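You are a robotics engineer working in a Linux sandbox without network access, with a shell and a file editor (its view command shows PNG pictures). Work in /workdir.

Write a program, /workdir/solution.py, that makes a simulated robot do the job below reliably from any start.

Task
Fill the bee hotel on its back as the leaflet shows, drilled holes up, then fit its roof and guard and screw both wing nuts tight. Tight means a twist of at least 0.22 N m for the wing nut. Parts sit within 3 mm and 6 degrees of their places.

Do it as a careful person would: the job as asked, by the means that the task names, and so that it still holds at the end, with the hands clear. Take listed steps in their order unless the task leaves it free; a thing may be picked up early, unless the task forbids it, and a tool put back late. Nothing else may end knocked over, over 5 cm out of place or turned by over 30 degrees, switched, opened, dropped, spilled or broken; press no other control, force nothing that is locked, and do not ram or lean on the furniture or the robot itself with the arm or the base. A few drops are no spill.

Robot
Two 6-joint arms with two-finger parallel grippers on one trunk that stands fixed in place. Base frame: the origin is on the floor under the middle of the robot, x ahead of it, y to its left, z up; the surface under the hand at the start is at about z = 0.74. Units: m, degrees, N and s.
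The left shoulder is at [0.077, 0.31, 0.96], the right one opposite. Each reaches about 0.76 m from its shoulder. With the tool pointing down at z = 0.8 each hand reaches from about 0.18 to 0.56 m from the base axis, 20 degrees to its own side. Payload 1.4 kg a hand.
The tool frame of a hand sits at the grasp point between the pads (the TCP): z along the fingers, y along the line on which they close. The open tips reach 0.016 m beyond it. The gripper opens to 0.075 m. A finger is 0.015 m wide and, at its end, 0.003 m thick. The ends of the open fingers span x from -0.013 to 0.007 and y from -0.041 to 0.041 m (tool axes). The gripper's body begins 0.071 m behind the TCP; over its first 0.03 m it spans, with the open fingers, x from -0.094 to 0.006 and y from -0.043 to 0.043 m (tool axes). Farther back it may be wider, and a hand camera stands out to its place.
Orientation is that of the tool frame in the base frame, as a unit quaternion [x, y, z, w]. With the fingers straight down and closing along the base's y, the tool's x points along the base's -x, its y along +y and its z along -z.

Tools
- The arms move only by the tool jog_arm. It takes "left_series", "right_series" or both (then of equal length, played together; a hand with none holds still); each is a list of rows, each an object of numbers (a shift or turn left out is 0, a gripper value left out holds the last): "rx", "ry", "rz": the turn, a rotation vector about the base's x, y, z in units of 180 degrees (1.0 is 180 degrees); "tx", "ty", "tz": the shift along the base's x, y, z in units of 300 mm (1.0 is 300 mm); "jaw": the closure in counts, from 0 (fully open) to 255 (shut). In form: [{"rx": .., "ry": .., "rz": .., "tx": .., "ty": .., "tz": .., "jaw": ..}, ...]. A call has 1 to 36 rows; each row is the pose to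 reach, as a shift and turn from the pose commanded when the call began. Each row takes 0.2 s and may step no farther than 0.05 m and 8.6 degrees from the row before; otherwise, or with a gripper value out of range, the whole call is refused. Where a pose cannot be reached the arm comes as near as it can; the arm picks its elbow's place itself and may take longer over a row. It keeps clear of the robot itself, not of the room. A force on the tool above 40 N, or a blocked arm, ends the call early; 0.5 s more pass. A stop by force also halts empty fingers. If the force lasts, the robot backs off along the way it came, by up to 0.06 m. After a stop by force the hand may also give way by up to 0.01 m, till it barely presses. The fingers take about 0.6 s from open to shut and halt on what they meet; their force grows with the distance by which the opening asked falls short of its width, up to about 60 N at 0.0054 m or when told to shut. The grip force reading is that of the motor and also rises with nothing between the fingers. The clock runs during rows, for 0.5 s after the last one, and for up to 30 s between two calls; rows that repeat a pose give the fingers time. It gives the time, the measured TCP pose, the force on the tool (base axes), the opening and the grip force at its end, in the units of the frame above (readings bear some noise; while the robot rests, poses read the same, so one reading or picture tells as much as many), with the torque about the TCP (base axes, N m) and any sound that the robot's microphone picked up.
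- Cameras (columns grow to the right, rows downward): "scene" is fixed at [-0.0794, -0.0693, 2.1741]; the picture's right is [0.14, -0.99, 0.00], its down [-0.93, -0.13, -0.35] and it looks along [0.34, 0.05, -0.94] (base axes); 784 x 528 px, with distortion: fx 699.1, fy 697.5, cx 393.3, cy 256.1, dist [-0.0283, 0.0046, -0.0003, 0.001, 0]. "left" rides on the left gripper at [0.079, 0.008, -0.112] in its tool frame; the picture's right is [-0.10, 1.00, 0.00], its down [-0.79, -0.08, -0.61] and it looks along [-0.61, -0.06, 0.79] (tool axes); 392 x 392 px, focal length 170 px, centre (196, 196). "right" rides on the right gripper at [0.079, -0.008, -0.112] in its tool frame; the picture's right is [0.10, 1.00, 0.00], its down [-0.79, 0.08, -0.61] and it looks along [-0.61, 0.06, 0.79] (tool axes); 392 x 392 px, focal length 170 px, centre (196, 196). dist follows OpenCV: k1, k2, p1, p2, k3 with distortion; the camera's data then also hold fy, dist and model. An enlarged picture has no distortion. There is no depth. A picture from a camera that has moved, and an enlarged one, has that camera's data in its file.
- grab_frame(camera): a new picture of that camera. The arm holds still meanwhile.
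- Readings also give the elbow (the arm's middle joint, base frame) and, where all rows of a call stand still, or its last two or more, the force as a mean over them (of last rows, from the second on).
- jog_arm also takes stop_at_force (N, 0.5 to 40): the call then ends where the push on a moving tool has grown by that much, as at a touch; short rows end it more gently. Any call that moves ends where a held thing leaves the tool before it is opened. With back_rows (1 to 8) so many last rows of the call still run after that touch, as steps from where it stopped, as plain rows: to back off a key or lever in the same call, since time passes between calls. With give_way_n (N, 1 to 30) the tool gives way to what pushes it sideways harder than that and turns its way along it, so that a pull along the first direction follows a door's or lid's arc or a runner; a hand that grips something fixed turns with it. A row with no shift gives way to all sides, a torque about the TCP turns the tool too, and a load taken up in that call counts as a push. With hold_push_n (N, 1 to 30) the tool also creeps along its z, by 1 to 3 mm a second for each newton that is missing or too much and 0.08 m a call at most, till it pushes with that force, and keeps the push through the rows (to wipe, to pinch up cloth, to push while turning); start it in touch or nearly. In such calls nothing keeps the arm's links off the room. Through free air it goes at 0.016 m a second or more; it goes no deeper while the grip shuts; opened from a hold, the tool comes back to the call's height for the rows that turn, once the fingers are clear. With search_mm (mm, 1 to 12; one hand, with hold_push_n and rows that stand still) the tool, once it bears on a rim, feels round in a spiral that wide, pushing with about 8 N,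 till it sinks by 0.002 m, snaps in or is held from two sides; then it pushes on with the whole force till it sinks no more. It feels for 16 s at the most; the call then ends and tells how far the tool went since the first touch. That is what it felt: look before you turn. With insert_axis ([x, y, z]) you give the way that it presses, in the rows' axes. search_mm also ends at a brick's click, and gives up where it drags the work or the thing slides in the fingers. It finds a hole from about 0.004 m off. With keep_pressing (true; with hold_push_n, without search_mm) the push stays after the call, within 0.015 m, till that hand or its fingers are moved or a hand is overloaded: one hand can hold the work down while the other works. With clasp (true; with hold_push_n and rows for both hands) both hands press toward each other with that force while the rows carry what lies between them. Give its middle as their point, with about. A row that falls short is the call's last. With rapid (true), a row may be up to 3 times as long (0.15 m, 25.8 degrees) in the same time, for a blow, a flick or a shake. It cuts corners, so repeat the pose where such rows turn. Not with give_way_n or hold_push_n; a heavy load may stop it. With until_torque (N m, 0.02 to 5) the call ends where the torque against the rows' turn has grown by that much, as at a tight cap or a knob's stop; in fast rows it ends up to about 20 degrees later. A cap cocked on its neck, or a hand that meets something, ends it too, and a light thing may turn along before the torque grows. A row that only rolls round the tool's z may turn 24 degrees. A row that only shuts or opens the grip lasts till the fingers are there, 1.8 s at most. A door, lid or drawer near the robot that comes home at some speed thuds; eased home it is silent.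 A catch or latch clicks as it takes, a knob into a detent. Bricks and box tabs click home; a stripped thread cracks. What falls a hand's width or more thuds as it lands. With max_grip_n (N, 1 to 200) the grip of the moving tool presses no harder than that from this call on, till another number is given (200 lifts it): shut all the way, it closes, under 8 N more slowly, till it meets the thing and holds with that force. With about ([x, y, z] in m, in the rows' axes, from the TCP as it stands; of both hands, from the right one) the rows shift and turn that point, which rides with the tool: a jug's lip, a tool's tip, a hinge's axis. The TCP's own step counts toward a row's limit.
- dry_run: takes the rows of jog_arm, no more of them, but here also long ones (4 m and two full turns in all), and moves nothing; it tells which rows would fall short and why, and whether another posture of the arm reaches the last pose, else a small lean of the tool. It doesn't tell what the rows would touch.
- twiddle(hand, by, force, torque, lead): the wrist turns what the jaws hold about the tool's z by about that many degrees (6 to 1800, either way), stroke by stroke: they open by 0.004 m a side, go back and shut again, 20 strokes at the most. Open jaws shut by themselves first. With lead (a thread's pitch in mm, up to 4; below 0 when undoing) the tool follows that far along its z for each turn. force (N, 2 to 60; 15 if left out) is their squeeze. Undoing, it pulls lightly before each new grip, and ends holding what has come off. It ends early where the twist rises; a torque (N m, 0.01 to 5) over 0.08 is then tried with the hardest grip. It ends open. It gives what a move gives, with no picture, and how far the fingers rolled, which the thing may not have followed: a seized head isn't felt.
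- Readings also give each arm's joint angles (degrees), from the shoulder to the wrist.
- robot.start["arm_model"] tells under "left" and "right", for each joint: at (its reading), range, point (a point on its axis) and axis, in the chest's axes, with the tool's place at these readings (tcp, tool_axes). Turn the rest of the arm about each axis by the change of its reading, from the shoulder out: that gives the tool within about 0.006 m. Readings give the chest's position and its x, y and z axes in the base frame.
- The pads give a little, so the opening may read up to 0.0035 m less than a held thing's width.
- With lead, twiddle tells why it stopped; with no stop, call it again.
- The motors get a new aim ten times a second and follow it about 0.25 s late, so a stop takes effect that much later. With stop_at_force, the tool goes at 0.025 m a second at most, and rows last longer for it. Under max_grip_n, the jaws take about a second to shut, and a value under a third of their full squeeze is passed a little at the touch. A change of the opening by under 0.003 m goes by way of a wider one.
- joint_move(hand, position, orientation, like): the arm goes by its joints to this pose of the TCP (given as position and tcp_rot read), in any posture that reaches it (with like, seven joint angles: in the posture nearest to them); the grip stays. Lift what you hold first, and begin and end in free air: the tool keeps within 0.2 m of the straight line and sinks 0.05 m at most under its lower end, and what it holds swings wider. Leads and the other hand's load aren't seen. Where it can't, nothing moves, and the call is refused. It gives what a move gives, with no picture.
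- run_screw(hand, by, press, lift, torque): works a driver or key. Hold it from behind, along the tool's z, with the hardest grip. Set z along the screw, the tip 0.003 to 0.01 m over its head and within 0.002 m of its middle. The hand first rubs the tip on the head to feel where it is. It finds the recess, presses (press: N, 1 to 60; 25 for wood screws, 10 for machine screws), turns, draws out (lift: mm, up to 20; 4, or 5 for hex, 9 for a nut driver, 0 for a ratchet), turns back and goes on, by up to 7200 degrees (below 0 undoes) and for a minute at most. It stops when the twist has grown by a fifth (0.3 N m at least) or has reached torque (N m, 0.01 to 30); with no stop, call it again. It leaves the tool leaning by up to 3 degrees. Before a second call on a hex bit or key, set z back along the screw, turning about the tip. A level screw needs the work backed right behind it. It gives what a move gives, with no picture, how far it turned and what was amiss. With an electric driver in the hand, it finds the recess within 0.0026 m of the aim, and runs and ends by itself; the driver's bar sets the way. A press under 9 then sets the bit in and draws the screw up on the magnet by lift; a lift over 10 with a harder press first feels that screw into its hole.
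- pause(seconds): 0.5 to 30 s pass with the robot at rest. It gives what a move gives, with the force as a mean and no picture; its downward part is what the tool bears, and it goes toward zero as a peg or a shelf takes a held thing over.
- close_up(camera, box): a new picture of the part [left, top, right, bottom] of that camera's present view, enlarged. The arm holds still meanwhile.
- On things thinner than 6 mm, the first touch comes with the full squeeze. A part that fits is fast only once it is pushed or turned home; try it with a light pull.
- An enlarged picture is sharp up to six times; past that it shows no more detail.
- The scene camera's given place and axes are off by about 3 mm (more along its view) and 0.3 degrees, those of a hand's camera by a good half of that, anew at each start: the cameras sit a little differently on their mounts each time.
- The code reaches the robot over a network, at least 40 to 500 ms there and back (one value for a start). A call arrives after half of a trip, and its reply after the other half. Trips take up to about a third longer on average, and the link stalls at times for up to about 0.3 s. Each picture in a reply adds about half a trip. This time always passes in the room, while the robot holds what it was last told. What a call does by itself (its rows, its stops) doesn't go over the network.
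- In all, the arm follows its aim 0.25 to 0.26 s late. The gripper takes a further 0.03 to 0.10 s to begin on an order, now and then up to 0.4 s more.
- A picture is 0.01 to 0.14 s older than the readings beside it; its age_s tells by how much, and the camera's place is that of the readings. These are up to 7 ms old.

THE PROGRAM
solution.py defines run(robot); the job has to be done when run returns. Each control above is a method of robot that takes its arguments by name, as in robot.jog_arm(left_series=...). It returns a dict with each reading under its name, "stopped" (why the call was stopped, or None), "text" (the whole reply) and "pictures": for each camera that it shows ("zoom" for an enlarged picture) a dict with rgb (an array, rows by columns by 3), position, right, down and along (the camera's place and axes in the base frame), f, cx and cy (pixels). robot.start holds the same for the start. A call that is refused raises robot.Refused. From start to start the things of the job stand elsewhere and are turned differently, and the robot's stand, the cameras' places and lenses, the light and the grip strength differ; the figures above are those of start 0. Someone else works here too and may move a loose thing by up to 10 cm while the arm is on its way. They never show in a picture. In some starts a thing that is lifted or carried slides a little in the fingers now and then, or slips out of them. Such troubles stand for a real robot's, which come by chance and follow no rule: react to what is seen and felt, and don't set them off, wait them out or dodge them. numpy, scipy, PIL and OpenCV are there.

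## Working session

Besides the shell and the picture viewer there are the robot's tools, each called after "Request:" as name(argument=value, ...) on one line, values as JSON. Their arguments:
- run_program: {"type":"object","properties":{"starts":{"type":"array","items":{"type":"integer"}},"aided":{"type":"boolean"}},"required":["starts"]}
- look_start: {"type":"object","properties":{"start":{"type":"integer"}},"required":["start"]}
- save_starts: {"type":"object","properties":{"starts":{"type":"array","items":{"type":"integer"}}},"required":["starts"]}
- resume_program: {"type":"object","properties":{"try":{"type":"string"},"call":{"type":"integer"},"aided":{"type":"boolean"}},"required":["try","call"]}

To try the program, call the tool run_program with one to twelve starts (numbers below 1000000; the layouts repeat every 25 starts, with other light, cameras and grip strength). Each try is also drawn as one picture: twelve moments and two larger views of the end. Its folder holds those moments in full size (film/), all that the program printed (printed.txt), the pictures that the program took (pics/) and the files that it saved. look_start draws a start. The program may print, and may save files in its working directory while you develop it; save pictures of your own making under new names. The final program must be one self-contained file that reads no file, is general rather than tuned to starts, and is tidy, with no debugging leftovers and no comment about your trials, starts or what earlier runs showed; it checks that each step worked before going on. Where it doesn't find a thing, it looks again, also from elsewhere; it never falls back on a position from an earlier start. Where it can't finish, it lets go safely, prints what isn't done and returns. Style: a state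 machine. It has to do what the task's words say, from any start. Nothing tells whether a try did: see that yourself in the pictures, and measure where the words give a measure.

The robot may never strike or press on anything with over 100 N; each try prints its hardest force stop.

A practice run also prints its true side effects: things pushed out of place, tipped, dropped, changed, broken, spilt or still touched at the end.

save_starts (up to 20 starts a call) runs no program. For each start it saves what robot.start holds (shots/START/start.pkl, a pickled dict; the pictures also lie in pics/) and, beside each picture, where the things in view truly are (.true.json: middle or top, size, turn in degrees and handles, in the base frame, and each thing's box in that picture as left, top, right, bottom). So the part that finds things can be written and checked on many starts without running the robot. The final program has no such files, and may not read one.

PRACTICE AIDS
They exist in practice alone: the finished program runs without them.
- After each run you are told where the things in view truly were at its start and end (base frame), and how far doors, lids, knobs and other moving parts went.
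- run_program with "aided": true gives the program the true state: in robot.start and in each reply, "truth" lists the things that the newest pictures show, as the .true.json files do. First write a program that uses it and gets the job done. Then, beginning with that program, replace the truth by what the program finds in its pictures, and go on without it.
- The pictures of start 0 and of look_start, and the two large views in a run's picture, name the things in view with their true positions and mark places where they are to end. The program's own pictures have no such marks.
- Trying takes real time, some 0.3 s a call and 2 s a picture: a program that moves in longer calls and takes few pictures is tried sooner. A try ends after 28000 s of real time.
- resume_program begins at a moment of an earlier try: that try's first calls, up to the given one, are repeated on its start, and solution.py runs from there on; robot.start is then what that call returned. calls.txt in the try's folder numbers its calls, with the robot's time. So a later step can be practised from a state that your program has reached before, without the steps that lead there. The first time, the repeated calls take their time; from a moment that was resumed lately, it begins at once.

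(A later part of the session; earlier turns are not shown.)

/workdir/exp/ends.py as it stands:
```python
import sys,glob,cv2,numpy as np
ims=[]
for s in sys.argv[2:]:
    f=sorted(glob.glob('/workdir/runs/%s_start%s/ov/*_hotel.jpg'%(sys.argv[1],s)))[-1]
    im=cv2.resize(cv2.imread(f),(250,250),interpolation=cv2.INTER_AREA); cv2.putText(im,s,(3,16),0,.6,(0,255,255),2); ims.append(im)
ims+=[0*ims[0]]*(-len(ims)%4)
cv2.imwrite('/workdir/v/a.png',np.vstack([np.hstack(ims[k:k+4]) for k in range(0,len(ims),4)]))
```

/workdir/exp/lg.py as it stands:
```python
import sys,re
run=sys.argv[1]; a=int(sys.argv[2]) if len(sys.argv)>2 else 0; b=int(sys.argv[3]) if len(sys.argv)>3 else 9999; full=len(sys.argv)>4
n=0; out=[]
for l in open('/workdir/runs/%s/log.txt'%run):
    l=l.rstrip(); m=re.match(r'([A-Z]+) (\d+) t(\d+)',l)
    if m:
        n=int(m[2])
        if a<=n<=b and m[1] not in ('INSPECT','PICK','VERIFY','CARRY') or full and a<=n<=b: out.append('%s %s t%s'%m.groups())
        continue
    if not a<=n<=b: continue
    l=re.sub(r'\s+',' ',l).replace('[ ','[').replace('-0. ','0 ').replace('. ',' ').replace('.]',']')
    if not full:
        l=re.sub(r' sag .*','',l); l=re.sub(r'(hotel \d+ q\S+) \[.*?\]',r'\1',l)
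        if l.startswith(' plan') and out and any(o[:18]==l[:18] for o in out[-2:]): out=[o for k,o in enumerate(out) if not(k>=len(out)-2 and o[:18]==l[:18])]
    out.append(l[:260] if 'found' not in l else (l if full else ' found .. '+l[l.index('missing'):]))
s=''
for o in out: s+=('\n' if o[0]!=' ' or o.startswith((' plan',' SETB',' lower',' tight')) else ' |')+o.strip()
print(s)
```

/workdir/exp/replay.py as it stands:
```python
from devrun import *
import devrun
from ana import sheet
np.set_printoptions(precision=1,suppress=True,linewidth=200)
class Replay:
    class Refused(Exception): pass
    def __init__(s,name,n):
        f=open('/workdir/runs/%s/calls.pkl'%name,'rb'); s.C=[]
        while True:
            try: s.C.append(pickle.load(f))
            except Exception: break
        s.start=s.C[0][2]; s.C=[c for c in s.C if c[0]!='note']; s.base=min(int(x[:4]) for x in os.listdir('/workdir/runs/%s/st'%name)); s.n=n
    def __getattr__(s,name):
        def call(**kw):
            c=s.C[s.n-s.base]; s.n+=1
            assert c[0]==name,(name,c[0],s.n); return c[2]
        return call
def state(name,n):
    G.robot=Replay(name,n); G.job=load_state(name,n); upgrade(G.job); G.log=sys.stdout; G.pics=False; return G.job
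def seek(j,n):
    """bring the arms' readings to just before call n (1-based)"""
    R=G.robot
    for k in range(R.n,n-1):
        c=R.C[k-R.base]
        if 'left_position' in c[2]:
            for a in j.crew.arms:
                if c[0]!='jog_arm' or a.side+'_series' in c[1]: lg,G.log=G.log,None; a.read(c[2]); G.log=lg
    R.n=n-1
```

Request:
run_program(starts=[301,302,303,304,305,307,310,311,313,315,317,320])

```text
start 301: the program ran to its end; ended at 2059 s after 956 calls; force stops 0; side effects: none; picture: runs/038_start301/film.png
truly, at the start (base frame, m): hotel case middle [0.461, 0.04, 0.787], turned -141.0 degrees; long divider middle [0.555, 0.39, 0.777], turned -90.0 degrees; short divider middle [0.5, 0.39, 0.777], turned -90.0 degrees; bamboo cane middle [0.231, 0.398, 0.769], turned 175.0 degrees; bamboo cane middle [0.376, 0.414, 0.777], turned -21.0 degrees; bamboo cane middle [0.354, 0.368, 0.777], turned 38.0 degrees; bamboo cane middle [0.25, 0.074, 0.769], turned -101.0 degrees; bamboo cane middle [0.416, 0.325, 0.777], turned -105.0 degrees; bamboo cane middle [0.235, 0.351, 0.769], turned -79.0 degrees; nesting tube middle [0.439, 0.236, 0.777], turned 110.0 degrees; nesting tube middle [0.505, 0.521, 0.769], turned 32.0 degrees; nesting tube middle [0.432, 0.441, 0.777], turned -156.0 degrees; nesting tube middle [0.69, 0.409, 0.769], turned 117.0 degrees; drilled block middle [0.549, 0.251, 0.777], turned 144.0 degrees; drilled block middle [0.371, 0.498, 0.776], turned -34.0 degrees; birch log middle [0.67, 0.324, 0.769], turned 106.0 degrees
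truly, at the end (base frame, m): hotel case middle [0.376, 0.054, 0.787], turned -121.0 degrees; long divider middle [0.373, 0.057, 0.781], turned -121.0 degrees; short divider middle [0.372, 0.056, 0.781], turned 149.0 degrees; bamboo cane middle [0.387, 0.115, 0.781], turned 116.0 degrees; bamboo cane middle [0.353, 0.111, 0.781], turned -100.0 degrees; bamboo cane middle [0.365, 0.079, 0.781], turned 7.0 degrees; bamboo cane middle [0.376, 0.096, 0.781], turned -11.0 degrees; bamboo cane middle [0.342, 0.092, 0.781], turned -143.0 degrees; bamboo cane middle [0.364, 0.128, 0.781], turned -142.0 degrees; nesting tube middle [0.401, 0.016, 0.781], turned 83.0 degrees; nesting tube middle [0.361, 0.003, 0.781], turned -26.0 degrees; nesting tube middle [0.384, -0.012, 0.781], turned 173.0 degrees; nesting tube middle [0.378, 0.03, 0.781], turned 93.0 degrees; drilled block middle [0.319, 0.025, 0.781], turned 59.0 degrees; drilled block middle [0.335, 0.056, 0.781], turned -121.0 degrees; birch log middle [0.417, 0.073, 0.781], turned 120.0 degrees
The bee hotel is filled, and its roof, guard and nuts are on.

start 302: the program ran to its end; ended at 2116 s after 1034 calls; force stops 0; side effects: none; picture: runs/038_start302/film.png
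truly, at the start (base frame, m): hotel case middle [0.477, 0.046, 0.787], turned -104.0 degrees; long divider middle [0.605, 0.39, 0.777], turned -90.0 degrees; short divider middle [0.55, 0.39, 0.777], turned -90.0 degrees; bamboo cane middle [0.477, 0.578, 0.769], turned 101.0 degrees; bamboo cane middle [0.579, 0.458, 0.777], turned -5.0 degrees; bamboo cane middle [0.282, 0.34, 0.769], turned -152.0 degrees; bamboo cane middle [0.329, 0.131, 0.769], turned 19.0 degrees; bamboo cane middle [0.301, 0.252, 0.769], turned 119.0 degrees; bamboo cane middle [0.514, 0.399, 0.777], turned -91.0 degrees; nesting tube middle [0.361, 0.532, 0.751], turned 180.0 degrees; nesting tube middle [0.342, 0.066, 0.769], turned -178.0 degrees; nesting tube middle [0.48, 0.529, 0.751], turned 173.0 degrees; nesting tube middle [0.339, 0.301, 0.777], turned 128.0 degrees; drilled block middle [0.569, 0.586, 0.769], turned 55.0 degrees; drilled block middle [0.667, 0.322, 0.769], turned 139.0 degrees; birch log middle [0.565, 0.231, 0.777], turned -25.0 degrees
truly, at the end (base frame, m): hotel case middle [0.409, 0.054, 0.787], turned -120.0 degrees; long divider middle [0.405, 0.056, 0.781], turned 60.0 degrees; short divider middle [0.406, 0.057, 0.781], turned -30.0 degrees; bamboo cane middle [0.419, 0.115, 0.781], turned 34.0 degrees; bamboo cane middle [0.408, 0.097, 0.781], turned 103.0 degrees; bamboo cane middle [0.398, 0.079, 0.781], turned -97.0 degrees; nesting tube middle [0.434, 0.017, 0.781], turned 170.0 degrees; drilled block middle [0.351, 0.027, 0.781], turned 60.0 degrees; birch log middle [0.452, 0.071, 0.781], turned 35.0 degrees; gable roof middle [0.498, 0.002, 0.783], turned -120.0 degrees; mesh guard middle [0.406, 0.057, 0.824], turned 60.0 degrees; wing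 nut middle [0.445, 0.124, 0.83], turned 117.0 degrees; wing nut middle [0.366, -0.011, 0.83], turned 117.0 degrees; kitchen scale middle [0.1, 0.908, 0.919], turned 0.0 degrees; parts board middle [0.476, 0.34, 0.751], turned -90.0 degrees
carry: the long divider did not go in
pick: stopped in row 3 (left hand): the held thing left the tool; the commanded pose is now the measured one
The bee hotel is filled, and its roof, guard and nuts are on.

start 303: the program ran to its end; ended at 2262 s after 969 calls; force stops 0; side effects: none; picture: runs/038_start303/film.png
truly, at the start (base frame, m): hotel case middle [0.476, -0.005, 0.787], turned -90.0 degrees; long divider middle [0.605, 0.34, 0.777], turned -90.0 degrees; short divider middle [0.55, 0.34, 0.777], turned -90.0 degrees; bamboo cane middle [0.368, 0.489, 0.769], turned -175.0 degrees; bamboo cane middle [0.374, 0.419, 0.777], turned 127.0 degrees; bamboo cane middle [0.588, 0.198, 0.777], turned -164.0 degrees; bamboo cane middle [0.675, 0.273, 0.769], turned -116.0 degrees; bamboo cane middle [0.421, 0.36, 0.777], turned 176.0 degrees; bamboo cane middle [0.445, 0.49, 0.769], turned -174.0 degrees; nesting tube middle [0.287, 0.372, 0.769], turned 127.0 degrees; nesting tube middle [0.316, 0.097, 0.769], turned -31.0 degrees; nesting tube middle [0.37, 0.378, 0.777], turned -5.0 degrees; nesting tube middle [0.364, 0.046, 0.769], turned 69.0 degrees; drilled block middle [0.292, 0.449, 0.773], turned 88.0 degrees; drilled block middle [0.393, 0.307, 0.777], turned 57.0 degrees; birch log middle [0.532, 0.223, 0.777], turned 166.0 degrees
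truly, at the end (base frame, m): hotel case middle [0.364, 0.022, 0.787], turned -91.0 degrees; long divider middle [0.36, 0.023, 0.781], turned 89.0 degrees; short divider middle [0.36, 0.022, 0.781], turned -1.0 degrees; bamboo cane middle [0.342, 0.059, 0.781], turned 156.0 degrees; bamboo cane middle [0.315, 0.039, 0.781], turned 80.0 degrees; bamboo cane middle [0.342, 0.08, 0.781], turned 173.0 degrees; bamboo cane middle [0.315, 0.081, 0.781], turned -57.0 degrees; bamboo cane middle [0.342, 0.038, 0.781], turned 141.0 degrees; bamboo cane middle [0.315, 0.059, 0.781], turned 156.0 degrees; nesting tube middle [0.376, 0.002, 0.781], turned 82.0 degrees; nesting tube middle [0.403, 0.001, 0.781], turned -30.0 degrees; nesting tube middle [0.376, -0.03, 0.781], turned -68.0 degrees; nesting tube middle [0.403, -0.031, 0.781], turned 126.0 degrees; drilled block middle [0.328, -0.03, 0.781], turned -91.0 degrees; drilled block middle [0.328, 0.003, 0.781], turned 89.0 degrees; birch log middle [0.389, 0.059, 0.781], turned -180.0 degrees
The bee hotel is filled, and its roof, guard and nuts are on.

start 304: the program ran to its end; ended at 2393 s after 1048 calls; force stops 0; side effects: none; picture: runs/038_start304/film.png
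truly, at the start (base frame, m): hotel case middle [0.402, 0.036, 0.787], turned -29.0 degrees; long divider middle [0.605, 0.39, 0.777], turned -90.0 degrees; short divider middle [0.55, 0.39, 0.777], turned -90.0 degrees; bamboo cane middle [0.419, 0.578, 0.769], turned -123.0 degrees; bamboo cane middle [0.499, 0.558, 0.769], turned -125.0 degrees; bamboo cane middle [0.376, 0.548, 0.769], turned -74.0 degrees; bamboo cane middle [0.44, 0.178, 0.769], turned -143.0 degrees; bamboo cane middle [0.559, 0.264, 0.777], turned 179.0 degrees; bamboo cane middle [0.514, 0.249, 0.777], turned -108.0 degrees; nesting tube middle [0.492, 0.144, 0.751], turned -178.0 degrees; nesting tube middle [0.43, 0.307, 0.777], turned -69.0 degrees; nesting tube middle [0.274, 0.163, 0.751], turned 125.0 degrees; nesting tube middle [0.702, 0.323, 0.769], turned -172.0 degrees; drilled block middle [0.327, 0.328, 0.777], turned 2.0 degrees; drilled block middle [0.373, 0.435, 0.777], turned 176.0 degrees; birch log middle [0.598, 0.168, 0.773], turned -110.0 degrees
truly, at the end (base frame, m): hotel case middle [0.387, 0.031, 0.787], turned 60.0 degrees; long divider middle [0.39, 0.028, 0.781], turned -120.0 degrees; short divider middle [0.391, 0.028, 0.781], turned 150.0 degrees; bamboo cane middle [0.377, -0.031, 0.781], turned -174.0 degrees; bamboo cane middle [0.41, -0.025, 0.781], turned -158.0 degrees; bamboo cane middle [0.4, -0.044, 0.781], turned 148.0 degrees; bamboo cane middle [0.422, -0.007, 0.781], turned -124.0 degrees; nesting tube middle [0.362, 0.068, 0.781], turned -128.0 degrees; nesting tube middle [0.379, 0.096, 0.781], turned -68.0 degrees; nesting tube middle [0.401, 0.082, 0.781], turned 52.0 degrees; nesting tube middle [0.386, 0.054, 0.781], turned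 173.0 degrees; drilled block middle [0.445, 0.059, 0.781], turned -120.0 degrees; drilled block middle [0.426, 0.03, 0.781], turned 60.0 degrees; birch log middle [0.346, 0.014, 0.781], turned -103.0 degrees; gable roof middle [0.297, 0.081, 0.783], turned 61.0 degrees; mesh guard middle [0.391, 0.028, 0.824], turned -120.0 degrees
carry: the guard left the fingers
pick: the fingers missed the wing nut
The bee hotel is filled, and its roof, guard and nuts are on.

start 305: the program ran to its end; ended at 657 s after 347 calls; force stops 0; side effects: none; picture: runs/038_start305/film.png
truly, at the start (base frame, m): hotel case middle [0.392, -0.01, 0.787], turned -122.0 degrees; long divider middle [0.605, 0.34, 0.777], turned -90.0 degrees; short divider middle [0.55, 0.34, 0.777], turned -90.0 degrees; bamboo cane middle [0.294, 0.418, 0.769], turned 139.0 degrees; bamboo cane middle [0.354, 0.392, 0.777], turned -43.0 degrees; bamboo cane middle [0.541, 0.475, 0.748], turned 180.0 degrees; bamboo cane middle [0.614, 0.131, 0.769], turned 103.0 degrees; bamboo cane middle [0.543, 0.228, 0.777], turned -137.0 degrees; bamboo cane middle [0.565, -0.036, 0.769], turned -146.0 degrees; nesting tube middle [0.276, 0.129, 0.751], turned 113.0 degrees; nesting tube middle [0.416, 0.378, 0.777], turned 98.0 degrees; nesting tube middle [0.693, 0.385, 0.769], turned 137.0 degrees; nesting tube middle [0.561, 0.147, 0.777], turned -33.0 degrees; drilled block middle [0.435, 0.489, 0.755], turned 64.0 degrees; drilled block middle [0.474, 0.264, 0.777], turned 149.0 degrees; birch log middle [0.48, 0.196, 0.777], turned -1.0 degrees
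truly, at the end (base frame, m): hotel case middle [0.392, -0.005, 0.787], turned 61.0 degrees; long divider middle [0.34, 0.549, 0.769], turned 0.0 degrees; short divider middle [0.55, 0.34, 0.777], turned -90.0 degrees; bamboo cane middle [0.294, 0.418, 0.769], turned 139.0 degrees; bamboo cane middle [0.354, 0.392, 0.777], turned -43.0 degrees; bamboo cane middle [0.541, 0.475, 0.748], turned 180.0 degrees; bamboo cane middle [0.614, 0.131, 0.769], turned 103.0 degrees; bamboo cane middle [0.543, 0.228, 0.777], turned -137.0 degrees; bamboo cane middle [0.565, -0.036, 0.769], turned -146.0 degrees; nesting tube middle [0.276, 0.129, 0.751], turned 113.0 degrees; nesting tube middle [0.416, 0.378, 0.777], turned 98.0 degrees; nesting tube middle [0.693, 0.385, 0.769], turned 137.0 degrees; nesting tube middle [0.561, 0.147, 0.777], turned -33.0 degrees; drilled block middle [0.435, 0.489, 0.755], turned 64.0 degrees; drilled block middle [0.474, 0.264, 0.777], turned 149.0 degrees; birch log middle [0.48, 0.196, 0.777], turned -1.0 degrees
no view from the side: right hand out of reach, approached as far as the arm can
Not done: 1 x long divider, 1 x short divider, 6 x bamboo cane, 4 x nesting tube, 2 x drilled block, 1 x birch log, 1 x roof, 1 x guard, 2 x wing nut.

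start 307: the program ran to its end; ended at 2190 s after 971 calls; force stops 0; side effects: none; picture: runs/038_start307/film.png
truly, at the start (base frame, m): hotel case middle [0.367, -0.019, 0.787], turned -91.0 degrees; long divider middle [0.555, 0.29, 0.777], turned -90.0 degrees; short divider middle [0.5, 0.29, 0.777], turned -90.0 degrees; bamboo cane middle [0.352, 0.181, 0.777], turned 74.0 degrees; bamboo cane middle [0.451, 0.29, 0.777], turned 155.0 degrees; bamboo cane middle [0.468, 0.429, 0.748], turned -179.0 degrees; bamboo cane middle [0.582, 0.203, 0.777], turned 94.0 degrees; bamboo cane middle [0.372, 0.439, 0.769], turned -159.0 degrees; bamboo cane middle [0.553, -0.107, 0.769], turned -127.0 degrees; nesting tube middle [0.371, 0.482, 0.769], turned -19.0 degrees; nesting tube middle [0.25, 0.018, 0.769], turned 111.0 degrees; nesting tube middle [0.566, 0.041, 0.751], turned -5.0 degrees; nesting tube middle [0.679, 0.282, 0.769], turned -114.0 degrees; drilled block middle [0.649, 0.389, 0.769], turned -161.0 degrees; drilled block middle [0.463, 0.122, 0.777], turned 85.0 degrees; birch log middle [0.411, 0.372, 0.777], turned -158.0 degrees
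truly, at the end (base frame, m): hotel case middle [0.367, -0.02, 0.787], turned -92.0 degrees; long divider middle [0.362, -0.02, 0.781], turned -92.0 degrees; short divider middle [0.362, -0.02, 0.781], turned -2.0 degrees; bamboo cane middle [0.318, 0.018, 0.781], turned 104.0 degrees; bamboo cane middle [0.346, 0.016, 0.781], turned 155.0 degrees; bamboo cane middle [0.319, 0.039, 0.781], turned 141.0 degrees; bamboo cane middle [0.346, 0.039, 0.781], turned 106.0 degrees; bamboo cane middle [0.344, -0.004, 0.781], turned 123.0 degrees; bamboo cane middle [0.319, -0.004, 0.781], turned -172.0 degrees; nesting tube middle [0.405, -0.074, 0.781], turned 80.0 degrees; nesting tube middle [0.379, -0.041, 0.781], turned 7.0 degrees; nesting tube middle [0.378, -0.073, 0.781], turned 67.0 degrees; drilled block middle [0.331, -0.038, 0.781], turned 88.0 degrees; birch log middle [0.395, 0.015, 0.781], turned -176.0 degrees; gable roof middle [0.469, -0.022, 0.783], turned -91.0 degrees; mesh guard middle [0.362, -0.021, 0.824], turned -92.0 degrees
carry: the roof did not go in
The bee hotel is filled, and its roof, guard and nuts are on.

start 310: the program ran to its end; ended at 2478 s after 1054 calls; force stops 0; side effects: none; picture: runs/038_start310/film.png
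truly, at the start (base frame, m): hotel case middle [0.447, 0.024, 0.787], turned 94.0 degrees; long divider middle [0.605, 0.34, 0.777], turned -90.0 degrees; short divider middle [0.55, 0.34, 0.777], turned -90.0 degrees; bamboo cane middle [0.457, 0.198, 0.777], turned -45.0 degrees; bamboo cane middle [0.28, 0.28, 0.769], turned -82.0 degrees; bamboo cane middle [0.318, 0.052, 0.769], turned -122.0 degrees; bamboo cane middle [0.531, 0.196, 0.777], turned -55.0 degrees; bamboo cane middle [0.617, 0.08, 0.769], turned -7.0 degrees; bamboo cane middle [0.483, 0.39, 0.777], turned -18.0 degrees; nesting tube middle [0.41, 0.163, 0.777], turned 173.0 degrees; nesting tube middle [0.32, 0.108, 0.769], turned 35.0 degrees; nesting tube middle [0.299, 0.215, 0.769], turned 162.0 degrees; nesting tube middle [0.286, 0.477, 0.751], turned -168.0 degrees; drilled block middle [0.459, 0.478, 0.769], turned 146.0 degrees; drilled block middle [0.559, 0.484, 0.755], turned -130.0 degrees; birch log middle [0.49, 0.275, 0.777], turned 147.0 degrees
truly, at the end (base frame, m): hotel case middle [0.404, -0.008, 0.787], turned 60.0 degrees; long divider middle [0.408, -0.01, 0.781], turned -120.0 degrees; short divider middle [0.408, -0.01, 0.781], turned 150.0 degrees; bamboo cane middle [0.416, -0.032, 0.781], turned 45.0 degrees; bamboo cane middle [0.404, -0.051, 0.781], turned 37.0 degrees; bamboo cane middle [0.429, -0.064, 0.781], turned -69.0 degrees; bamboo cane middle [0.418, -0.082, 0.781], turned 12.0 degrees; bamboo cane middle [0.394, -0.069, 0.781], turned 28.0 degrees; nesting tube middle [0.42, 0.043, 0.781], turned -143.0 degrees; nesting tube middle [0.38, 0.03, 0.781], turned 34.0 degrees; birch log middle [0.364, -0.025, 0.781], turned 146.0 degrees; gable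 roof middle [0.316, 0.043, 0.783], turned 60.0 degrees; mesh guard middle [0.408, -0.01, 0.824], turned 60.0 degrees; wing nut middle [0.448, 0.057, 0.83], turned 33.0 degrees; wing nut middle [0.369, -0.078, 0.83], turned 133.0 degrees; kitchen scale tare button middle [0.155, 0.772, 0.929], slid to -0.0 (shut 0.0, open 0.002)
truly, parts that move: kitchen scale tare button slides from 0 (shut) to 2 (open) mm: -0 at the start, -0 to -0 on the way, -0 at the end
The bee hotel is filled, and its roof, guard and nuts are on.

start 311: the program ran to its end; ended at 2115 s after 951 calls; force stops 0; side effects: none; picture: runs/038_start311/film.png
truly, at the start (base frame, m): hotel case middle [0.387, -0.061, 0.787], turned -171.0 degrees; long divider middle [0.605, 0.29, 0.777], turned -90.0 degrees; short divider middle [0.55, 0.29, 0.777], turned -90.0 degrees; bamboo cane middle [0.803, 0.216, 0.769], turned -138.0 degrees; bamboo cane middle [0.387, 0.131, 0.777], turned 13.0 degrees; bamboo cane middle [0.576, 0.037, 0.769], turned 102.0 degrees; bamboo cane middle [0.472, 0.462, 0.769], turned 123.0 degrees; bamboo cane middle [0.332, 0.274, 0.777], turned 179.0 degrees; bamboo cane middle [0.422, 0.159, 0.777], turned -6.0 degrees; nesting tube middle [0.299, 0.209, 0.769], turned 102.0 degrees; nesting tube middle [0.437, 0.374, 0.777], turned 143.0 degrees; nesting tube middle [0.519, -0.006, 0.769], turned -16.0 degrees; nesting tube middle [0.366, 0.445, 0.769], turned 56.0 degrees; drilled block middle [0.553, 0.112, 0.777], turned 164.0 degrees; drilled block middle [0.495, 0.402, 0.775], turned -178.0 degrees; birch log middle [0.66, 0.205, 0.773], turned -91.0 degrees
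truly, at the end (base frame, m): hotel case middle [0.382, -0.033, 0.787], turned 89.0 degrees; long divider middle [0.387, -0.033, 0.781], turned -91.0 degrees; short divider middle [0.387, -0.033, 0.781], turned -1.0 degrees; bamboo cane middle [0.431, -0.092, 0.781], turned 126.0 degrees; bamboo cane middle [0.432, -0.071, 0.781], turned -21.0 degrees; bamboo cane middle [0.403, -0.091, 0.781], turned 86.0 degrees; bamboo cane middle [0.431, -0.049, 0.781], turned 37.0 degrees; bamboo cane middle [0.404, -0.071, 0.781], turned -156.0 degrees; bamboo cane middle [0.405, -0.049, 0.781], turned -23.0 degrees; nesting tube middle [0.343, -0.013, 0.781], turned 113.0 degrees; nesting tube middle [0.37, 0.019, 0.781], turned 48.0 degrees; nesting tube middle [0.369, -0.013, 0.781], turned -2.0 degrees; nesting tube middle [0.343, 0.02, 0.781], turned 7.0 degrees; drilled block middle [0.418, 0.019, 0.781], turned -90.0 degrees; drilled block middle [0.419, -0.015, 0.781], turned 89.0 degrees; birch log middle [0.356, -0.069, 0.781], turned -121.0 degrees
The bee hotel is filled, and its roof, guard and nuts are on.

start 313: the program ran to its end; ended at 2253 s after 1088 calls; force stops 0; side effects: none; picture: runs/038_start313/film.png
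truly, at the start (base frame, m): hotel case middle [0.467, 0.002, 0.787], turned -90.0 degrees; long divider middle [0.605, 0.34, 0.777], turned -90.0 degrees; short divider middle [0.55, 0.34, 0.777], turned -90.0 degrees; bamboo cane middle [0.397, 0.115, 0.763], turned -54.0 degrees; bamboo cane middle [0.426, 0.464, 0.769], turned 21.0 degrees; bamboo cane middle [0.467, 0.178, 0.777], turned 179.0 degrees; bamboo cane middle [0.28, 0.453, 0.769], turned 41.0 degrees; bamboo cane middle [0.312, 0.514, 0.769], turned 102.0 degrees; bamboo cane middle [0.286, 0.255, 0.748], turned -92.0 degrees; nesting tube middle [0.519, 0.179, 0.777], turned 129.0 degrees; nesting tube middle [0.678, 0.319, 0.769], turned -34.0 degrees; nesting tube middle [0.406, 0.505, 0.769], turned 4.0 degrees; nesting tube middle [0.285, 0.347, 0.769], turned 176.0 degrees; drilled block middle [0.761, 0.27, 0.769], turned 37.0 degrees; drilled block middle [0.326, -0.017, 0.769], turned -32.0 degrees; birch log middle [0.594, 0.024, 0.769], turned -86.0 degrees
truly, at the end (base frame, m): hotel case middle [0.387, -0.006, 0.787], turned -118.0 degrees; long divider middle [0.383, -0.004, 0.781], turned 62.0 degrees; short divider middle [0.383, -0.004, 0.781], turned 152.0 degrees; bamboo cane middle [0.395, 0.056, 0.781], turned -140.0 degrees; bamboo cane middle [0.352, 0.031, 0.781], turned -14.0 degrees; bamboo cane middle [0.385, 0.036, 0.781], turned -179.0 degrees; bamboo cane middle [0.361, 0.049, 0.781], turned 19.0 degrees; bamboo cane middle [0.375, 0.019, 0.781], turned 27.0 degrees; bamboo cane middle [0.371, 0.069, 0.781], turned -129.0 degrees; nesting tube middle [0.374, -0.058, 0.781], turned 115.0 degrees; nesting tube middle [0.397, -0.071, 0.781], turned 172.0 degrees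; nesting tube middle [0.413, -0.043, 0.781], turned -139.0 degrees; drilled block middle [0.33, -0.035, 0.781], turned 61.0 degrees; drilled block middle [0.345, -0.007, 0.781], turned -118.0 degrees; birch log middle [0.426, 0.015, 0.781], turned -84.0 degrees; gable roof middle [0.477, -0.054, 0.783], turned -118.0 degrees
The bee hotel is filled, and its roof, guard and nuts are on.

start 315: the program ran to its end; ended at 2040 s after 1009 calls; force stops 0; side effects: none; picture: runs/038_start315/film.png
truly, at the start (base frame, m): hotel case middle [0.442, -0.119, 0.787], turned -100.0 degrees; long divider middle [0.555, 0.24, 0.777], turned -90.0 degrees; short divider middle [0.5, 0.24, 0.777], turned -90.0 degrees; bamboo cane middle [0.313, 0.077, 0.777], turned 36.0 degrees; bamboo cane middle [0.5, 0.126, 0.777], turned 24.0 degrees; bamboo cane middle [0.537, 0.009, 0.769], turned -39.0 degrees; bamboo cane middle [0.264, 0.003, 0.769], turned -31.0 degrees; bamboo cane middle [0.447, 0.403, 0.769], turned 92.0 degrees; bamboo cane middle [0.485, 0.01, 0.769], turned 3.0 degrees; nesting tube middle [0.573, 0.134, 0.777], turned 132.0 degrees; nesting tube middle [0.697, 0.25, 0.769], turned -122.0 degrees; nesting tube middle [0.625, 0.211, 0.751], turned 89.0 degrees; nesting tube middle [0.273, 0.391, 0.769], turned -47.0 degrees; drilled block middle [0.546, 0.393, 0.769], turned 172.0 degrees; drilled block middle [0.292, -0.054, 0.769], turned -115.0 degrees; birch log middle [0.374, 0.053, 0.777], turned -111.0 degrees
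truly, at the end (base frame, m): hotel case middle [0.339, -0.099, 0.787], turned -121.0 degrees; long divider middle [0.336, -0.097, 0.781], turned -121.0 degrees; short divider middle [0.336, -0.097, 0.781], turned -31.0 degrees; bamboo cane middle [0.329, -0.074, 0.781], turned 4.0 degrees; bamboo cane middle [0.305, -0.061, 0.781], turned 6.0 degrees; bamboo cane middle [0.327, -0.024, 0.781], turned -40.0 degrees; bamboo cane middle [0.339, -0.057, 0.781], turned 13.0 degrees; bamboo cane middle [0.315, -0.043, 0.781], turned 35.0 degrees; bamboo cane middle [0.35, -0.037, 0.781], turned -37.0 degrees; nesting tube middle [0.347, -0.164, 0.781], turned 104.0 degrees; nesting tube middle [0.323, -0.15, 0.781], turned -68.0 degrees; nesting tube middle [0.34, -0.123, 0.781], turned 153.0 degrees; nesting tube middle [0.363, -0.137, 0.781], turned -154.0 degrees; drilled block middle [0.28, -0.126, 0.781], turned 59.0 degrees; drilled block middle [0.299, -0.098, 0.781], turned -121.0 degrees; birch log middle [0.38, -0.082, 0.781], turned -157.0 degrees
The bee hotel is filled, and its roof, guard and nuts are on.

start 317: the program ran to its end; ended at 2376 s after 1090 calls; force stops 0; side effects: none; picture: runs/038_start317/film.png
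truly, at the start (base frame, m): hotel case middle [0.526, 0.005, 0.787], turned -87.0 degrees; long divider middle [0.655, 0.34, 0.777], turned -90.0 degrees; short divider middle [0.6, 0.34, 0.777], turned -90.0 degrees; bamboo cane middle [0.528, 0.506, 0.769], turned 65.0 degrees; bamboo cane middle [0.379, 0.0, 0.769], turned -132.0 degrees; bamboo cane middle [0.403, 0.066, 0.769], turned 12.0 degrees; bamboo cane middle [0.445, 0.17, 0.777], turned -72.0 degrees; bamboo cane middle [0.532, 0.438, 0.777], turned -24.0 degrees; bamboo cane middle [0.516, 0.148, 0.777], turned -180.0 degrees; nesting tube middle [0.513, 0.392, 0.777], turned -1.0 degrees; nesting tube middle [0.529, 0.21, 0.777], turned 54.0 degrees; nesting tube middle [0.334, 0.392, 0.769], turned -14.0 degrees; nesting tube middle [0.449, 0.291, 0.777], turned 47.0 degrees; drilled block middle [0.36, 0.467, 0.769], turned -156.0 degrees; drilled block middle [0.618, 0.199, 0.777], turned -45.0 degrees; birch log middle [0.383, 0.281, 0.777], turned -80.0 degrees
truly, at the end (base frame, m): hotel case middle [0.414, -0.01, 0.787], turned -90.0 degrees; long divider middle [0.409, -0.01, 0.781], turned 90.0 degrees; short divider middle [0.409, -0.011, 0.781], turned 180.0 degrees; bamboo cane middle [0.365, 0.047, 0.781], turned 85.0 degrees; bamboo cane middle [0.392, 0.005, 0.781], turned -120.0 degrees; bamboo cane middle [0.392, 0.026, 0.781], turned 75.0 degrees; bamboo cane middle [0.365, 0.026, 0.781], turned -65.0 degrees; bamboo cane middle [0.391, 0.048, 0.781], turned -37.0 degrees; bamboo cane middle [0.365, 0.004, 0.781], turned -165.0 degrees; nesting tube middle [0.427, -0.063, 0.781], turned 9.0 degrees; nesting tube middle [0.453, -0.063, 0.781], turned 17.0 degrees; drilled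 block middle [0.377, -0.063, 0.781], turned -90.0 degrees; birch log middle [0.44, 0.027, 0.781], turned -94.0 degrees; gable roof middle [0.516, -0.01, 0.783], turned -90.0 degrees; mesh guard middle [0.41, -0.009, 0.824], turned -90.0 degrees; wing nut middle [0.409, 0.068, 0.83], turned 116.0 degrees
The bee hotel is filled, and its roof, guard and nuts are on.

start 320: the program ran to its end; ended at 2142 s after 974 calls; force stops 0; side effects: none; picture: runs/038_start320/film.png
truly, at the start (base frame, m): hotel case middle [0.425, 0.045, 0.787], turned -90.0 degrees; long divider middle [0.555, 0.39, 0.777], turned -90.0 degrees; short divider middle [0.5, 0.39, 0.777], turned -90.0 degrees; bamboo cane middle [0.471, 0.159, 0.769], turned 4.0 degrees; bamboo cane middle [0.277, 0.246, 0.777], turned 8.0 degrees; bamboo cane middle [0.431, 0.16, 0.748], turned 1.0 degrees; bamboo cane middle [0.233, 0.336, 0.769], turned -112.0 degrees; bamboo cane middle [0.236, 0.304, 0.748], turned 88.0 degrees; bamboo cane middle [0.538, 0.18, 0.769], turned -55.0 degrees; nesting tube middle [0.581, 0.271, 0.777], turned -171.0 degrees; nesting tube middle [0.254, 0.162, 0.769], turned 35.0 degrees; nesting tube middle [0.498, 0.282, 0.777], turned 165.0 degrees; nesting tube middle [0.369, 0.163, 0.769], turned -89.0 degrees; drilled block middle [0.397, 0.578, 0.769], turned -39.0 degrees; drilled block middle [0.454, 0.355, 0.777], turned -128.0 degrees; birch log middle [0.265, 0.065, 0.769], turned -63.0 degrees
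truly, at the end (base frame, m): hotel case middle [0.312, 0.042, 0.787], turned -91.0 degrees; long divider middle [0.308, 0.042, 0.781], turned 89.0 degrees; short divider middle [0.308, 0.042, 0.781], turned 179.0 degrees; bamboo cane middle [0.263, 0.079, 0.781], turned 21.0 degrees; bamboo cane middle [0.29, 0.079, 0.781], turned 22.0 degrees; bamboo cane middle [0.291, 0.099, 0.781], turned 172.0 degrees; bamboo cane middle [0.29, 0.057, 0.781], turned -172.0 degrees; bamboo cane middle [0.264, 0.1, 0.781], turned 67.0 degrees; bamboo cane middle [0.263, 0.057, 0.781], turned -131.0 degrees; nesting tube middle [0.324, 0.021, 0.781], turned 97.0 degrees; nesting tube middle [0.324, -0.011, 0.781], turned -22.0 degrees; nesting tube middle [0.352, -0.011, 0.781], turned 149.0 degrees; nesting tube middle [0.352, 0.02, 0.781], turned -148.0 degrees; drilled block middle [0.278, 0.022, 0.781], turned -91.0 degrees; drilled block middle [0.277, -0.012, 0.781], turned -91.0 degrees; birch log middle [0.337, 0.078, 0.781], turned -34.0 degrees
The bee hotel is filled, and its roof, guard and nuts are on.
```

```bash
cd /workdir && python exp/lg.py 038_start305 | cut -c1-330 | tail -90
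```

```text
START 0 t0 |jump 1 left |jump 2 right
CALIBRATE 2 t3 |calib [1.5 0.6 1.2 1 0.9 1 1.8 1.4 1.2 1.1 1 1.2] ('left', array([-0.7, 0.3, 0.1, 2.5, -1.4, -0.2]), array([9.5, 1.7, -0.8])) ('right', array([-1.3, 0.6, 0.2, -0.9, -3.1, 1.4]), array([-1.8, -3.8, 3.5]))
SURVEY 31 t76 |again 120 q0.87 66 [-1 0.1 -0.4 0.1 0.1 0 ] |found .. missing {} 34s
CHOOSE 120 t157 |again 126 q0.90 3 [1.2 0.2 0 -0.3 -0.1 0 ]
plan l case (0.394 -0.010 0.788) yaw -122 tilt 0 r0.46 lean 10 skew 0 gap 38 -> spot (0.39 -0.01) yaw 60 tilt 0 lean 10 cost 11.1 0.5s |glance 129 q0.92 [-1.1 -1.6 1.4 -0.4 -0.1 -0.5] |grasp 133 [1.5 0.8 0.5 0.2 0.1 0.3] gap 16.0 of 15.7 |load q0.83 [-1 -1.3 -0.5 0.1 -0.2 0 ]
CHOOSE 141 t233 |again 145 q0.90 2 [0 0.4 0.5 0 0.2 0.1]
plan l long divider (0.606 0.344 0.776) yaw 90 tilt 0 r0.55 lean 7 skew 7 gap 30 -> place lean 0 cost 3.0 0.0s |glance 148 q0.91 [-0.3 0 0 -0.3 0 -0.2] |grasp 152 [1 0.6 2.7 0.1 -0.2 -0.1] gap 7.0 of 7.8 |! 155 right hand out of reach, approached as far as the arm can: row 14 (row 14: the arm would meet the other arm; short by 0
FINISH 339 t637 |load q0.78 [-0.1 -0.3 -0.1 0.1 0.3 0 ]
END 347 t656
```

```bash
cd /workdir && for s in 301 302 303 304 307 310 311 313 315 317 320; do echo == $s; grep -h "tighten\|SETBACK\| ! \|END" runs/038_start$s/log.txt | grep -v "until_torque\|torque against\|twist" | cut -c1-170; done; python exp/ends.py 038 301 302 303 304 307 310 311 313 315 317 320
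```

```text
== 301
      ! 806 stopped in row 24 (right hand): the torque grew by the amount asked; the commanded pose is now the measured one
    tighten 806 False q6 71 -> 100 0.21 0.25 0.29 0.32 0.36 0.40
      ! 821 stopped in row 2 (right hand): the torque grew by the amount asked; the commanded pose is now the measured one
    tighten 821 True q6 -68 -> -44 0.29 0.31 0.37 0.39 0.41 0.44
      ! 936 stopped in row 18 (left hand): the torque grew by the amount asked; the commanded pose is now the measured one
    tighten 936 True q6 -27 -> -64 0.22 0.26 0.28 0.33 0.37 0.35 0.41 0.45
END 956 t2059 cpu108 ['272108']
== 302
  SETBACK 213 Setback the long divider did not go in
      ! 616 stopped in row 3 (left hand): the held thing left the tool; the commanded pose is now the measured one
  SETBACK 617 Setback stopped in row 3 (left hand): the held thing left the tool; the commanded pose is now the measured one
      ! 870 stopped in row 24 (right hand): the torque grew by the amount asked; the commanded pose is now the measured one
    tighten 870 False q6 70 -> 100 0.21 0.26 0.29 0.31 0.34 0.37
      ! 885 stopped in row 2 (right hand): the torque grew by the amount asked; the commanded pose is now the measured one
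    tighten 885 True q6 -68 -> -44 0.24 0.29 0.31 0.36 0.37 0.43
      ! 1015 stopped in row 18 (left hand): the torque grew by the amount asked; the commanded pose is now the measured one
    tighten 1015 True q6 -23 -> -55 0.23 0.27 0.33 0.34 0.37 0.40 0.44
END 1034 t2116 cpu130 ['264892']
== 303
      ! 818 stopped in row 22 (right hand): the torque grew by the amount asked; the commanded pose is now the measured one
    tighten 818 False q6 55 -> 104 0.20 0.22 0.25 0.30 0.32 0.33 0.37 0.37 0.40 0.41 0.20
      ! 838 stopped in row 2 (right hand): the torque grew by the amount asked; the commanded pose is now the measured one
    tighten 838 True q6 -63 -> -57 0.39 0.42
      ! 950 stopped in row 21 (left hand): the torque grew by the amount asked; the commanded pose is now the measured one
    tighten 950 True q6 -45 -> -78 0.22 0.26 0.32 0.33 0.35 0.40 0.42
END 969 t2262 cpu115 ['270408']
== 304
      ! 722 stopped in row 7 (right hand): the held thing left the tool; the commanded pose is now the measured one
  SETBACK 723 Slip the guard left the fingers
  SETBACK 776 Setback the fingers missed the wing nut
      ! 894 stopped in row 19 (left hand): the torque grew by the amount asked; the commanded pose is now the measured one
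    tighten 894 True q6 -34 -> -73 0.18 0.25 0.27 0.32 0.36 0.40 0.42 0.43
      ! 1028 stopped in row 23 (right hand): the torque grew by the amount asked; the commanded pose is now the measured one
    tighten 1028 True q6 60 -> 97 0.19 0.21 0.25 0.29 0.34 0.35 0.38 0.42
END 1048 t2393 cpu140 ['271976']
== 307
  SETBACK 654 Setback the roof did not go in
      ! 811 stopped in row 17 (right hand): the torque grew by the amount asked; the commanded pose is now the measured one
    tighten 811 True q6 25 -> 65 0.19 0.25 0.26 0.30 0.33 0.36 0.39 0.40 0.45
      ! 951 stopped in row 14 (left hand): the torque grew by the amount asked; the commanded pose is now the measured one
    tighten 951 True q6 3 -> -31 0.22 0.25 0.30 0.33 0.34 0.38 0.40 0.43
END 971 t2190 cpu122 ['268472']
== 310
      ! 867 stopped in row 25 (left hand): the torque grew by the amount asked; the commanded pose is now the measured one
    tighten 867 False q6 -75 -> -102 0.22 0.26 0.27 0.32 0.35 0.38
      ! 882 stopped in row 2 (left hand): the torque grew by the amount asked; the commanded pose is now the measured one
    tighten 882 True q6 66 -> 39 0.24 0.27 0.32 0.36 0.39 0.43
      ! 1035 stopped in row 24 (right hand): the torque grew by the amount asked; the commanded pose is now the measured one
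    tighten 1035 True q6 66 -> 97 0.29 0.31 0.32 0.37 0.37 0.42 0.43
END 1054 t2478 cpu130 ['269120']
== 311
      ! 815 stopped in row 20 (left hand): the torque grew by the amount asked; the commanded pose is now the measured one
    tighten 815 True q6 -38 -> -73 0.22 0.24 0.29 0.32 0.36 0.41 0.42
      ! 930 stopped in row 17 (right hand): the torque grew by the amount asked; the commanded pose is now the measured one
    tighten 930 True q6 19 -> 60 0.21 0.23 0.27 0.30 0.32 0.39 0.39 0.41 0.42
END 951 t2115 cpu104 ['268908']
== 313
      ! 937 stopped in row 25 (right hand): the torque grew by the amount asked; the commanded pose is now the measured one
    tighten 937 False q6 81 -> 101 0.20 0.24 0.27 0.30
      ! 950 stopped in row 2 (right hand): the torque grew by the amount asked; the commanded pose is now the measured one
    tighten 950 True q6 -66 -> -41 0.26 0.31 0.35 0.38 0.42 0.44
      ! 1067 stopped in row 12 (left hand): the torque grew by the amount asked; the commanded pose is now the measured one
    tighten 1067 True q6 15 -> -25 0.19 0.23 0.25 0.29 0.32 0.36 0.39 0.41 0.43
END 1088 t2253 cpu140 ['274544']
== 315
      ! 839 stopped in row 21 (right hand): the torque grew by the amount asked; the commanded pose is now the measured one
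    tighten 839 True q6 45 -> 74 0.27 0.34 0.35 0.40 0.41 0.46
      ! 987 stopped in row 5 (right hand): the torque grew by the amount asked; the commanded pose is now the measured one
    tighten 987 True q6 -57 -> -15 0.14 0.19 0.21 0.25 0.29 0.33 0.34 0.38 0.40 0.44
END 1009 t2040 cpu138 ['269760']
== 317
      ! 825 stopped in row 4 (right hand): the torque grew by the amount asked; the commanded pose is now the measured one
    tighten 825 True q6 -72 -> -45 0.26 0.27 0.31 0.36 0.39 0.43
      ! 1071 stopped in row 16 (left hand): the torque grew by the amount asked; the commanded pose is now the measured one
    tighten 1071 True q6 -15 -> -48 0.23 0.24 0.29 0.33 0.37 0.39 0.43
END 1090 t2376 cpu137 ['277188']
== 320
      ! 818 stopped in row 25 (right hand): the torque grew by the amount asked; the commanded pose is now the measured one
    tighten 818 False q6 78 -> 103 0.16 0.20 0.24 0.30 0.33
      ! 832 stopped in row 3 (right hand): the torque grew by the amount asked; the commanded pose is now the measured one
    tighten 832 True q6 -64 -> -36 0.24 0.27 0.33 0.38 0.40 0.43
      ! 955 stopped in row 20 (left hand): the torque grew by the amount asked; the commanded pose is now the measured one
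    tighten 955 True q6 -43 -> -74 0.23 0.25 0.29 0.35 0.37 0.41 0.44
END 974 t2142 cpu137 ['263556']
```

View /workdir/v/a.png

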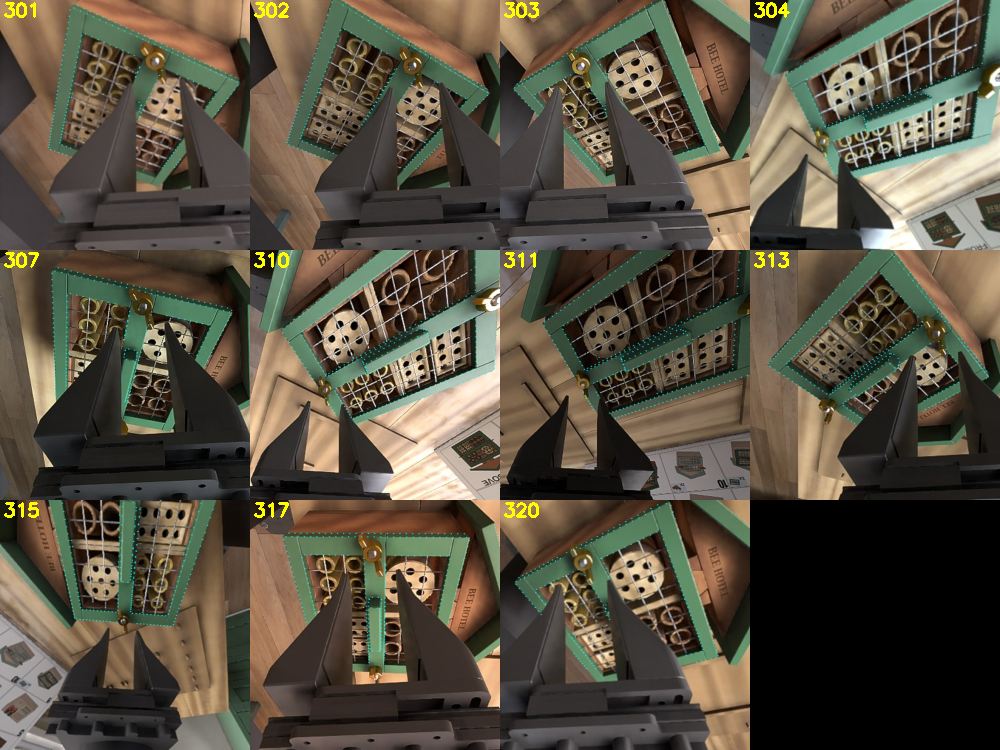

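```bash
cd /workdir && sed -n '/^PICK 145/,$p' runs/038_start305/log.txt | cut -c1-260 | head -60; cat exp/ends.py; cat exp/t65.py
```

```text
PICK 145 t241 cpu54 #0
    glance 148 q0.91 [-0.3 -0.  -0.  -0.3 -0.  -0.2]
    grasp 152 [ 1.   0.6  2.7  0.1 -0.2 -0.1] gap 7.0 of 7.8 sag [ 0.1  0.  -0.4  0.4 -0.  -0. ]
CARRY 152 t256 cpu54 #0
      ! 155 right hand out of reach, approached as far as the arm can: row 14 (row 14: the arm would meet the other arm; short by 0.017 m and 2.0 degrees)
    jump 156 right [-0.   0.  -0.3  0.   0.   0.1]
    side NONE
    hotel 154 q0.85 [ 3.7  1.5  2.4 -0.7 -0.3  0.5] load q0.93 [ 8.4 -0.4 -5.4  0.5  7.   0.1] SLID foot [  2.   -0.7 114.6]
CARRY 158 t269 cpu55 #0
    jump 159 left [-0.3 -0.2  0.6 -0.1  0.1  0.1]
    side q0.77 [-0.7 -2.3 -5.1  0.6 -0.   0.3] across 0.39
    hotel 161 q0.84 [-0.3  0.4 -0.4  0.   0.1  0.1] both q0.84 [-0.9 -0.4 -4.2  0.2 -0.8  0.1] SLID foot [ -8.4  -0.  111.5]
CARRY 165 t283 cpu56 #0
    side q0.83 [-2.4 -0.3 -3.1  0.3  0.4  0.4] across 0.03
    hotel 167 q0.84 [-0.4 -0.2  0.1  0.1 -0.1 -0.1] both q0.88 [ 8.  -0.   0.3  0.3  7.4  0.1] SLID foot [  7.8  -1.1 111.5]
CARRY 171 t294 cpu57 #0
    side q0.77 [-0.4 -1.9 -5.6  0.5 -0.   0.3] across 0.39
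    hotel 173 q0.84 [ 0.2 -0.   0.1 -0.1  0.1  0.1] both q0.84 [-7.9  0.  -0.3 -0.2 -7.4 -0.1] SLID foot [ -7.1   0.5 111.2]
CARRY 177 t308 cpu58 #0
    side q0.81 [-2.4 -0.8 -3.4  0.3  0.4  0.4] across 0.02
    hotel 179 q0.86 [-0.1  0.1 -0.1  0.1 -0.1 -0.1] both q0.86 [8.  0.  0.4 0.2 7.5 0.1] SLID foot [  6.6   0.3 111.4]
CARRY 183 t318 cpu60 #0
    side q0.77 [-1.  -2.2 -5.1  0.6  0.   0.3] across 0.39
    hotel 185 q0.85 [ 0.4  0.3 -0.2 -0.1  0.1  0.1] both q0.84 [-8.1 -0.  -0.4 -0.2 -7.6 -0. ] SLID foot [ -7.4   0.5 112.2]
CARRY 189 t332 cpu61 #0
    side q0.81 [-2.5 -1.1 -3.1  0.2  0.5  0.3] across 0.02
    hotel 191 q0.85 [-0.4 -0.5  0.1  0.1 -0.2 -0.1] both q0.88 [ 7.6  0.1 -2.6  0.1  5.1  0.2] SLID foot [  7.4  -0.5 114.9]
CARRY 195 t343 cpu62 #0
    side q0.76 [-0.4 -2.1 -5.6  0.5 -0.   0.3] across 0.39
    hotel 197 q0.85 [ 0.3  0.2  0.1 -0.1  0.2  0.1] both q0.82 [-5.7 -0.1  1.7 -0.1 -4.3  0.1]  foot [ -5.2   0.3 108.5]
CARRY 201 t357 cpu63 #0
    side q0.83 [-2.6 -0.6 -3.2  0.3  0.4  0.4] across 0.02
    hotel 203 q0.85 [-0.5 -0.1 -0.1  0.1 -0.1 -0.1] both q0.87 [ 6.8  0.1  1.3  0.2  7.4 -0.1] SLID foot [  6.4  -0.9 112.2]
CARRY 207 t367 cpu64 #0
    side q0.78 [-0.6 -2.5 -5.6  0.5  0.   0.3] across 0.39
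    hotel 209 q0.84 [ 0.3  0.5  0.1 -0.1  0.1  0.1] both q0.85 [-8.7 -0.  -0.5 -0.2 -8.1 -0.1] SLID foot [ -8.8  -0.6 113.3]
CARRY 213 t382 cpu66 #0
    side q0.83 [-2.  -0.9 -3.1  0.3  0.4  0.4] across 0.02
    hotel 215 q0.84 [-0.2 -0.5 -0.1  0.1 -0.1 -0.1] both q0.89 [7.8 0.  0.6 0.3 7.1 0. ] SLID foot [  8.4  -0.5 112.2]
CARRY 219 t392 cpu67 #0
    side q0.78 [-0.1 -2.7 -5.2  0.5 -0.   0.3] across 0.39
    hotel 221 q0.84 [ 0.2  0.2  0.1 -0.   0.2  0.1] both q0.85 [-7.7 -0.  -0.4 -0.2 -7.  -0. ] SLID foot [ -6.9  -0.4 112.1]
CARRY 225 t406 cpu69 #0
    side q0.81 [-2.4 -0.6 -3.2  0.3  0.4  0.4] across 0.02
    hotel 227 q0.84 [-0.2 -0.3  0.   0.1 -0.1 -0.1] both q0.89 [8.  0.1 0.3 0.1 7.5 0.2] SLID foot [  7.4  -0.5 111.8]
CARRY 231 t417 cpu70 #0
    side q0.79 [-0.7 -2.5 -5.1  0.5  0.   0.3] across 0.38
    hotel 233 q0.83 [ 0.3  0.2 -0.1 -0.1  0.1  0.1] both q0.85 [-8.2 -0.  -0.3 -0.1 -7.7 -0.2] SLID foot [ -7.    0.1 111.5]
CARRY 237 t431 cpu71 #0
    side q0.83 [-2.2 -0.8 -3.3  0.3  0.3  0.4] across 0.02
    hotel 239 q0.85 [-0.3 -0.3  0.3  0.1 -0.1 -0.1] both q0.88 [8.1 0.  0.5 0.2 7.5 0.1] SLID foot [  8.6  -0.2 111. ]
CARRY 243 t442 cpu72 #0
    side q0.77 [-0.6 -2.9 -5.   0.4  0.   0.3] across 0.38
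    hotel 245 q0.85 [ 0.5  0.3 -0.3 -0.1  0.1  0.1] both q0.85 [-7.8 -0.  -0.5 -0.2 -7.2 -0. ] SLID foot [ -7.2  -0.2 112.6]
CARRY 249 t456 cpu74 #0
    side q0.82 [-2.7 -0.7 -3.3  0.3  0.4  0.5] across 0.03
    hotel 251 q0.85 [-0.1 -0.6  0.2  0.1 -0.2 -0.1] both q0.88 [ 7.1  0.1 -2.8  0.3  4.6 -0.1] SLID foot [  7.6   0.  114.5]
CARRY 255 t466 cpu75 #0
    side q0.75 [-0.6 -2.9 -5.4  0.4  0.   0.3] across 0.39
    hotel 257 q0.84 [-0.   0.6  0.  -0.   0.2  0.1] both q0.84 [-7.4  0.   2.  -0.3 -4.8 -0. ] SLID foot [ -6.6   0.4 108.8]
import sys,glob,cv2,numpy as np
ims=[]
for s in sys.argv[2:]:
    f=sorted(glob.glob('/workdir/runs/%s_start%s/ov/*_hotel.jpg'%(sys.argv[1],s)))[-1]
    im=cv2.resize(cv2.imread(f),(250,250),interpolation=cv2.INTER_AREA); cv2.putText(im,s,(3,16),0,.6,(0,255,255),2); ims.append(im)
ims+=[0*ims[0]]*(-len(ims)%4)
cv2.imwrite('/workdir/v/a.png',np.vstack([np.hstack(ims[k:k+4]) for k in range(0,len(ims),4)]))
from replay import *
import re
ims=[]
for path in sorted(glob.glob('/workdir/runs/03[12]_start*/log.txt')):
    L=open(path).read().split('\n'); name=path.split('/')[-2]
    ks=[i for i,l in enumerate(L) if re.match(r'VERIFY \d+ .*#14$',l)]
    if not ks: continue
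    i=ks[-1]; n=int(L[i].split()[1])
    j=state(name,n); G.log=open('/dev/null','w'); arm=j.crew.active; R=G.robot
    k=n+1
    while R.C[k-1-R.base][0]=='jog_arm': k+=1
    seek(j,k); j.scout.see_hotel(arm); part=j.thing
    f=j.scout.see_part(arm.look(part.middle,.1),part)
    print(name,'q%.2f'%f.quality,j.world.offset(f,j.places[0])*1000)
    if name[4:] in('start100','start101','start103','start45','start16','start102'): ims.append(cv2.resize(draw(G.view,[f],j.world.solids(part)),(330,330)))
cv2.imwrite('/workdir/v/a.png',np.vstack([np.hstack(ims[:3]),np.hstack(ims[3:6])])[...,::-1])
```

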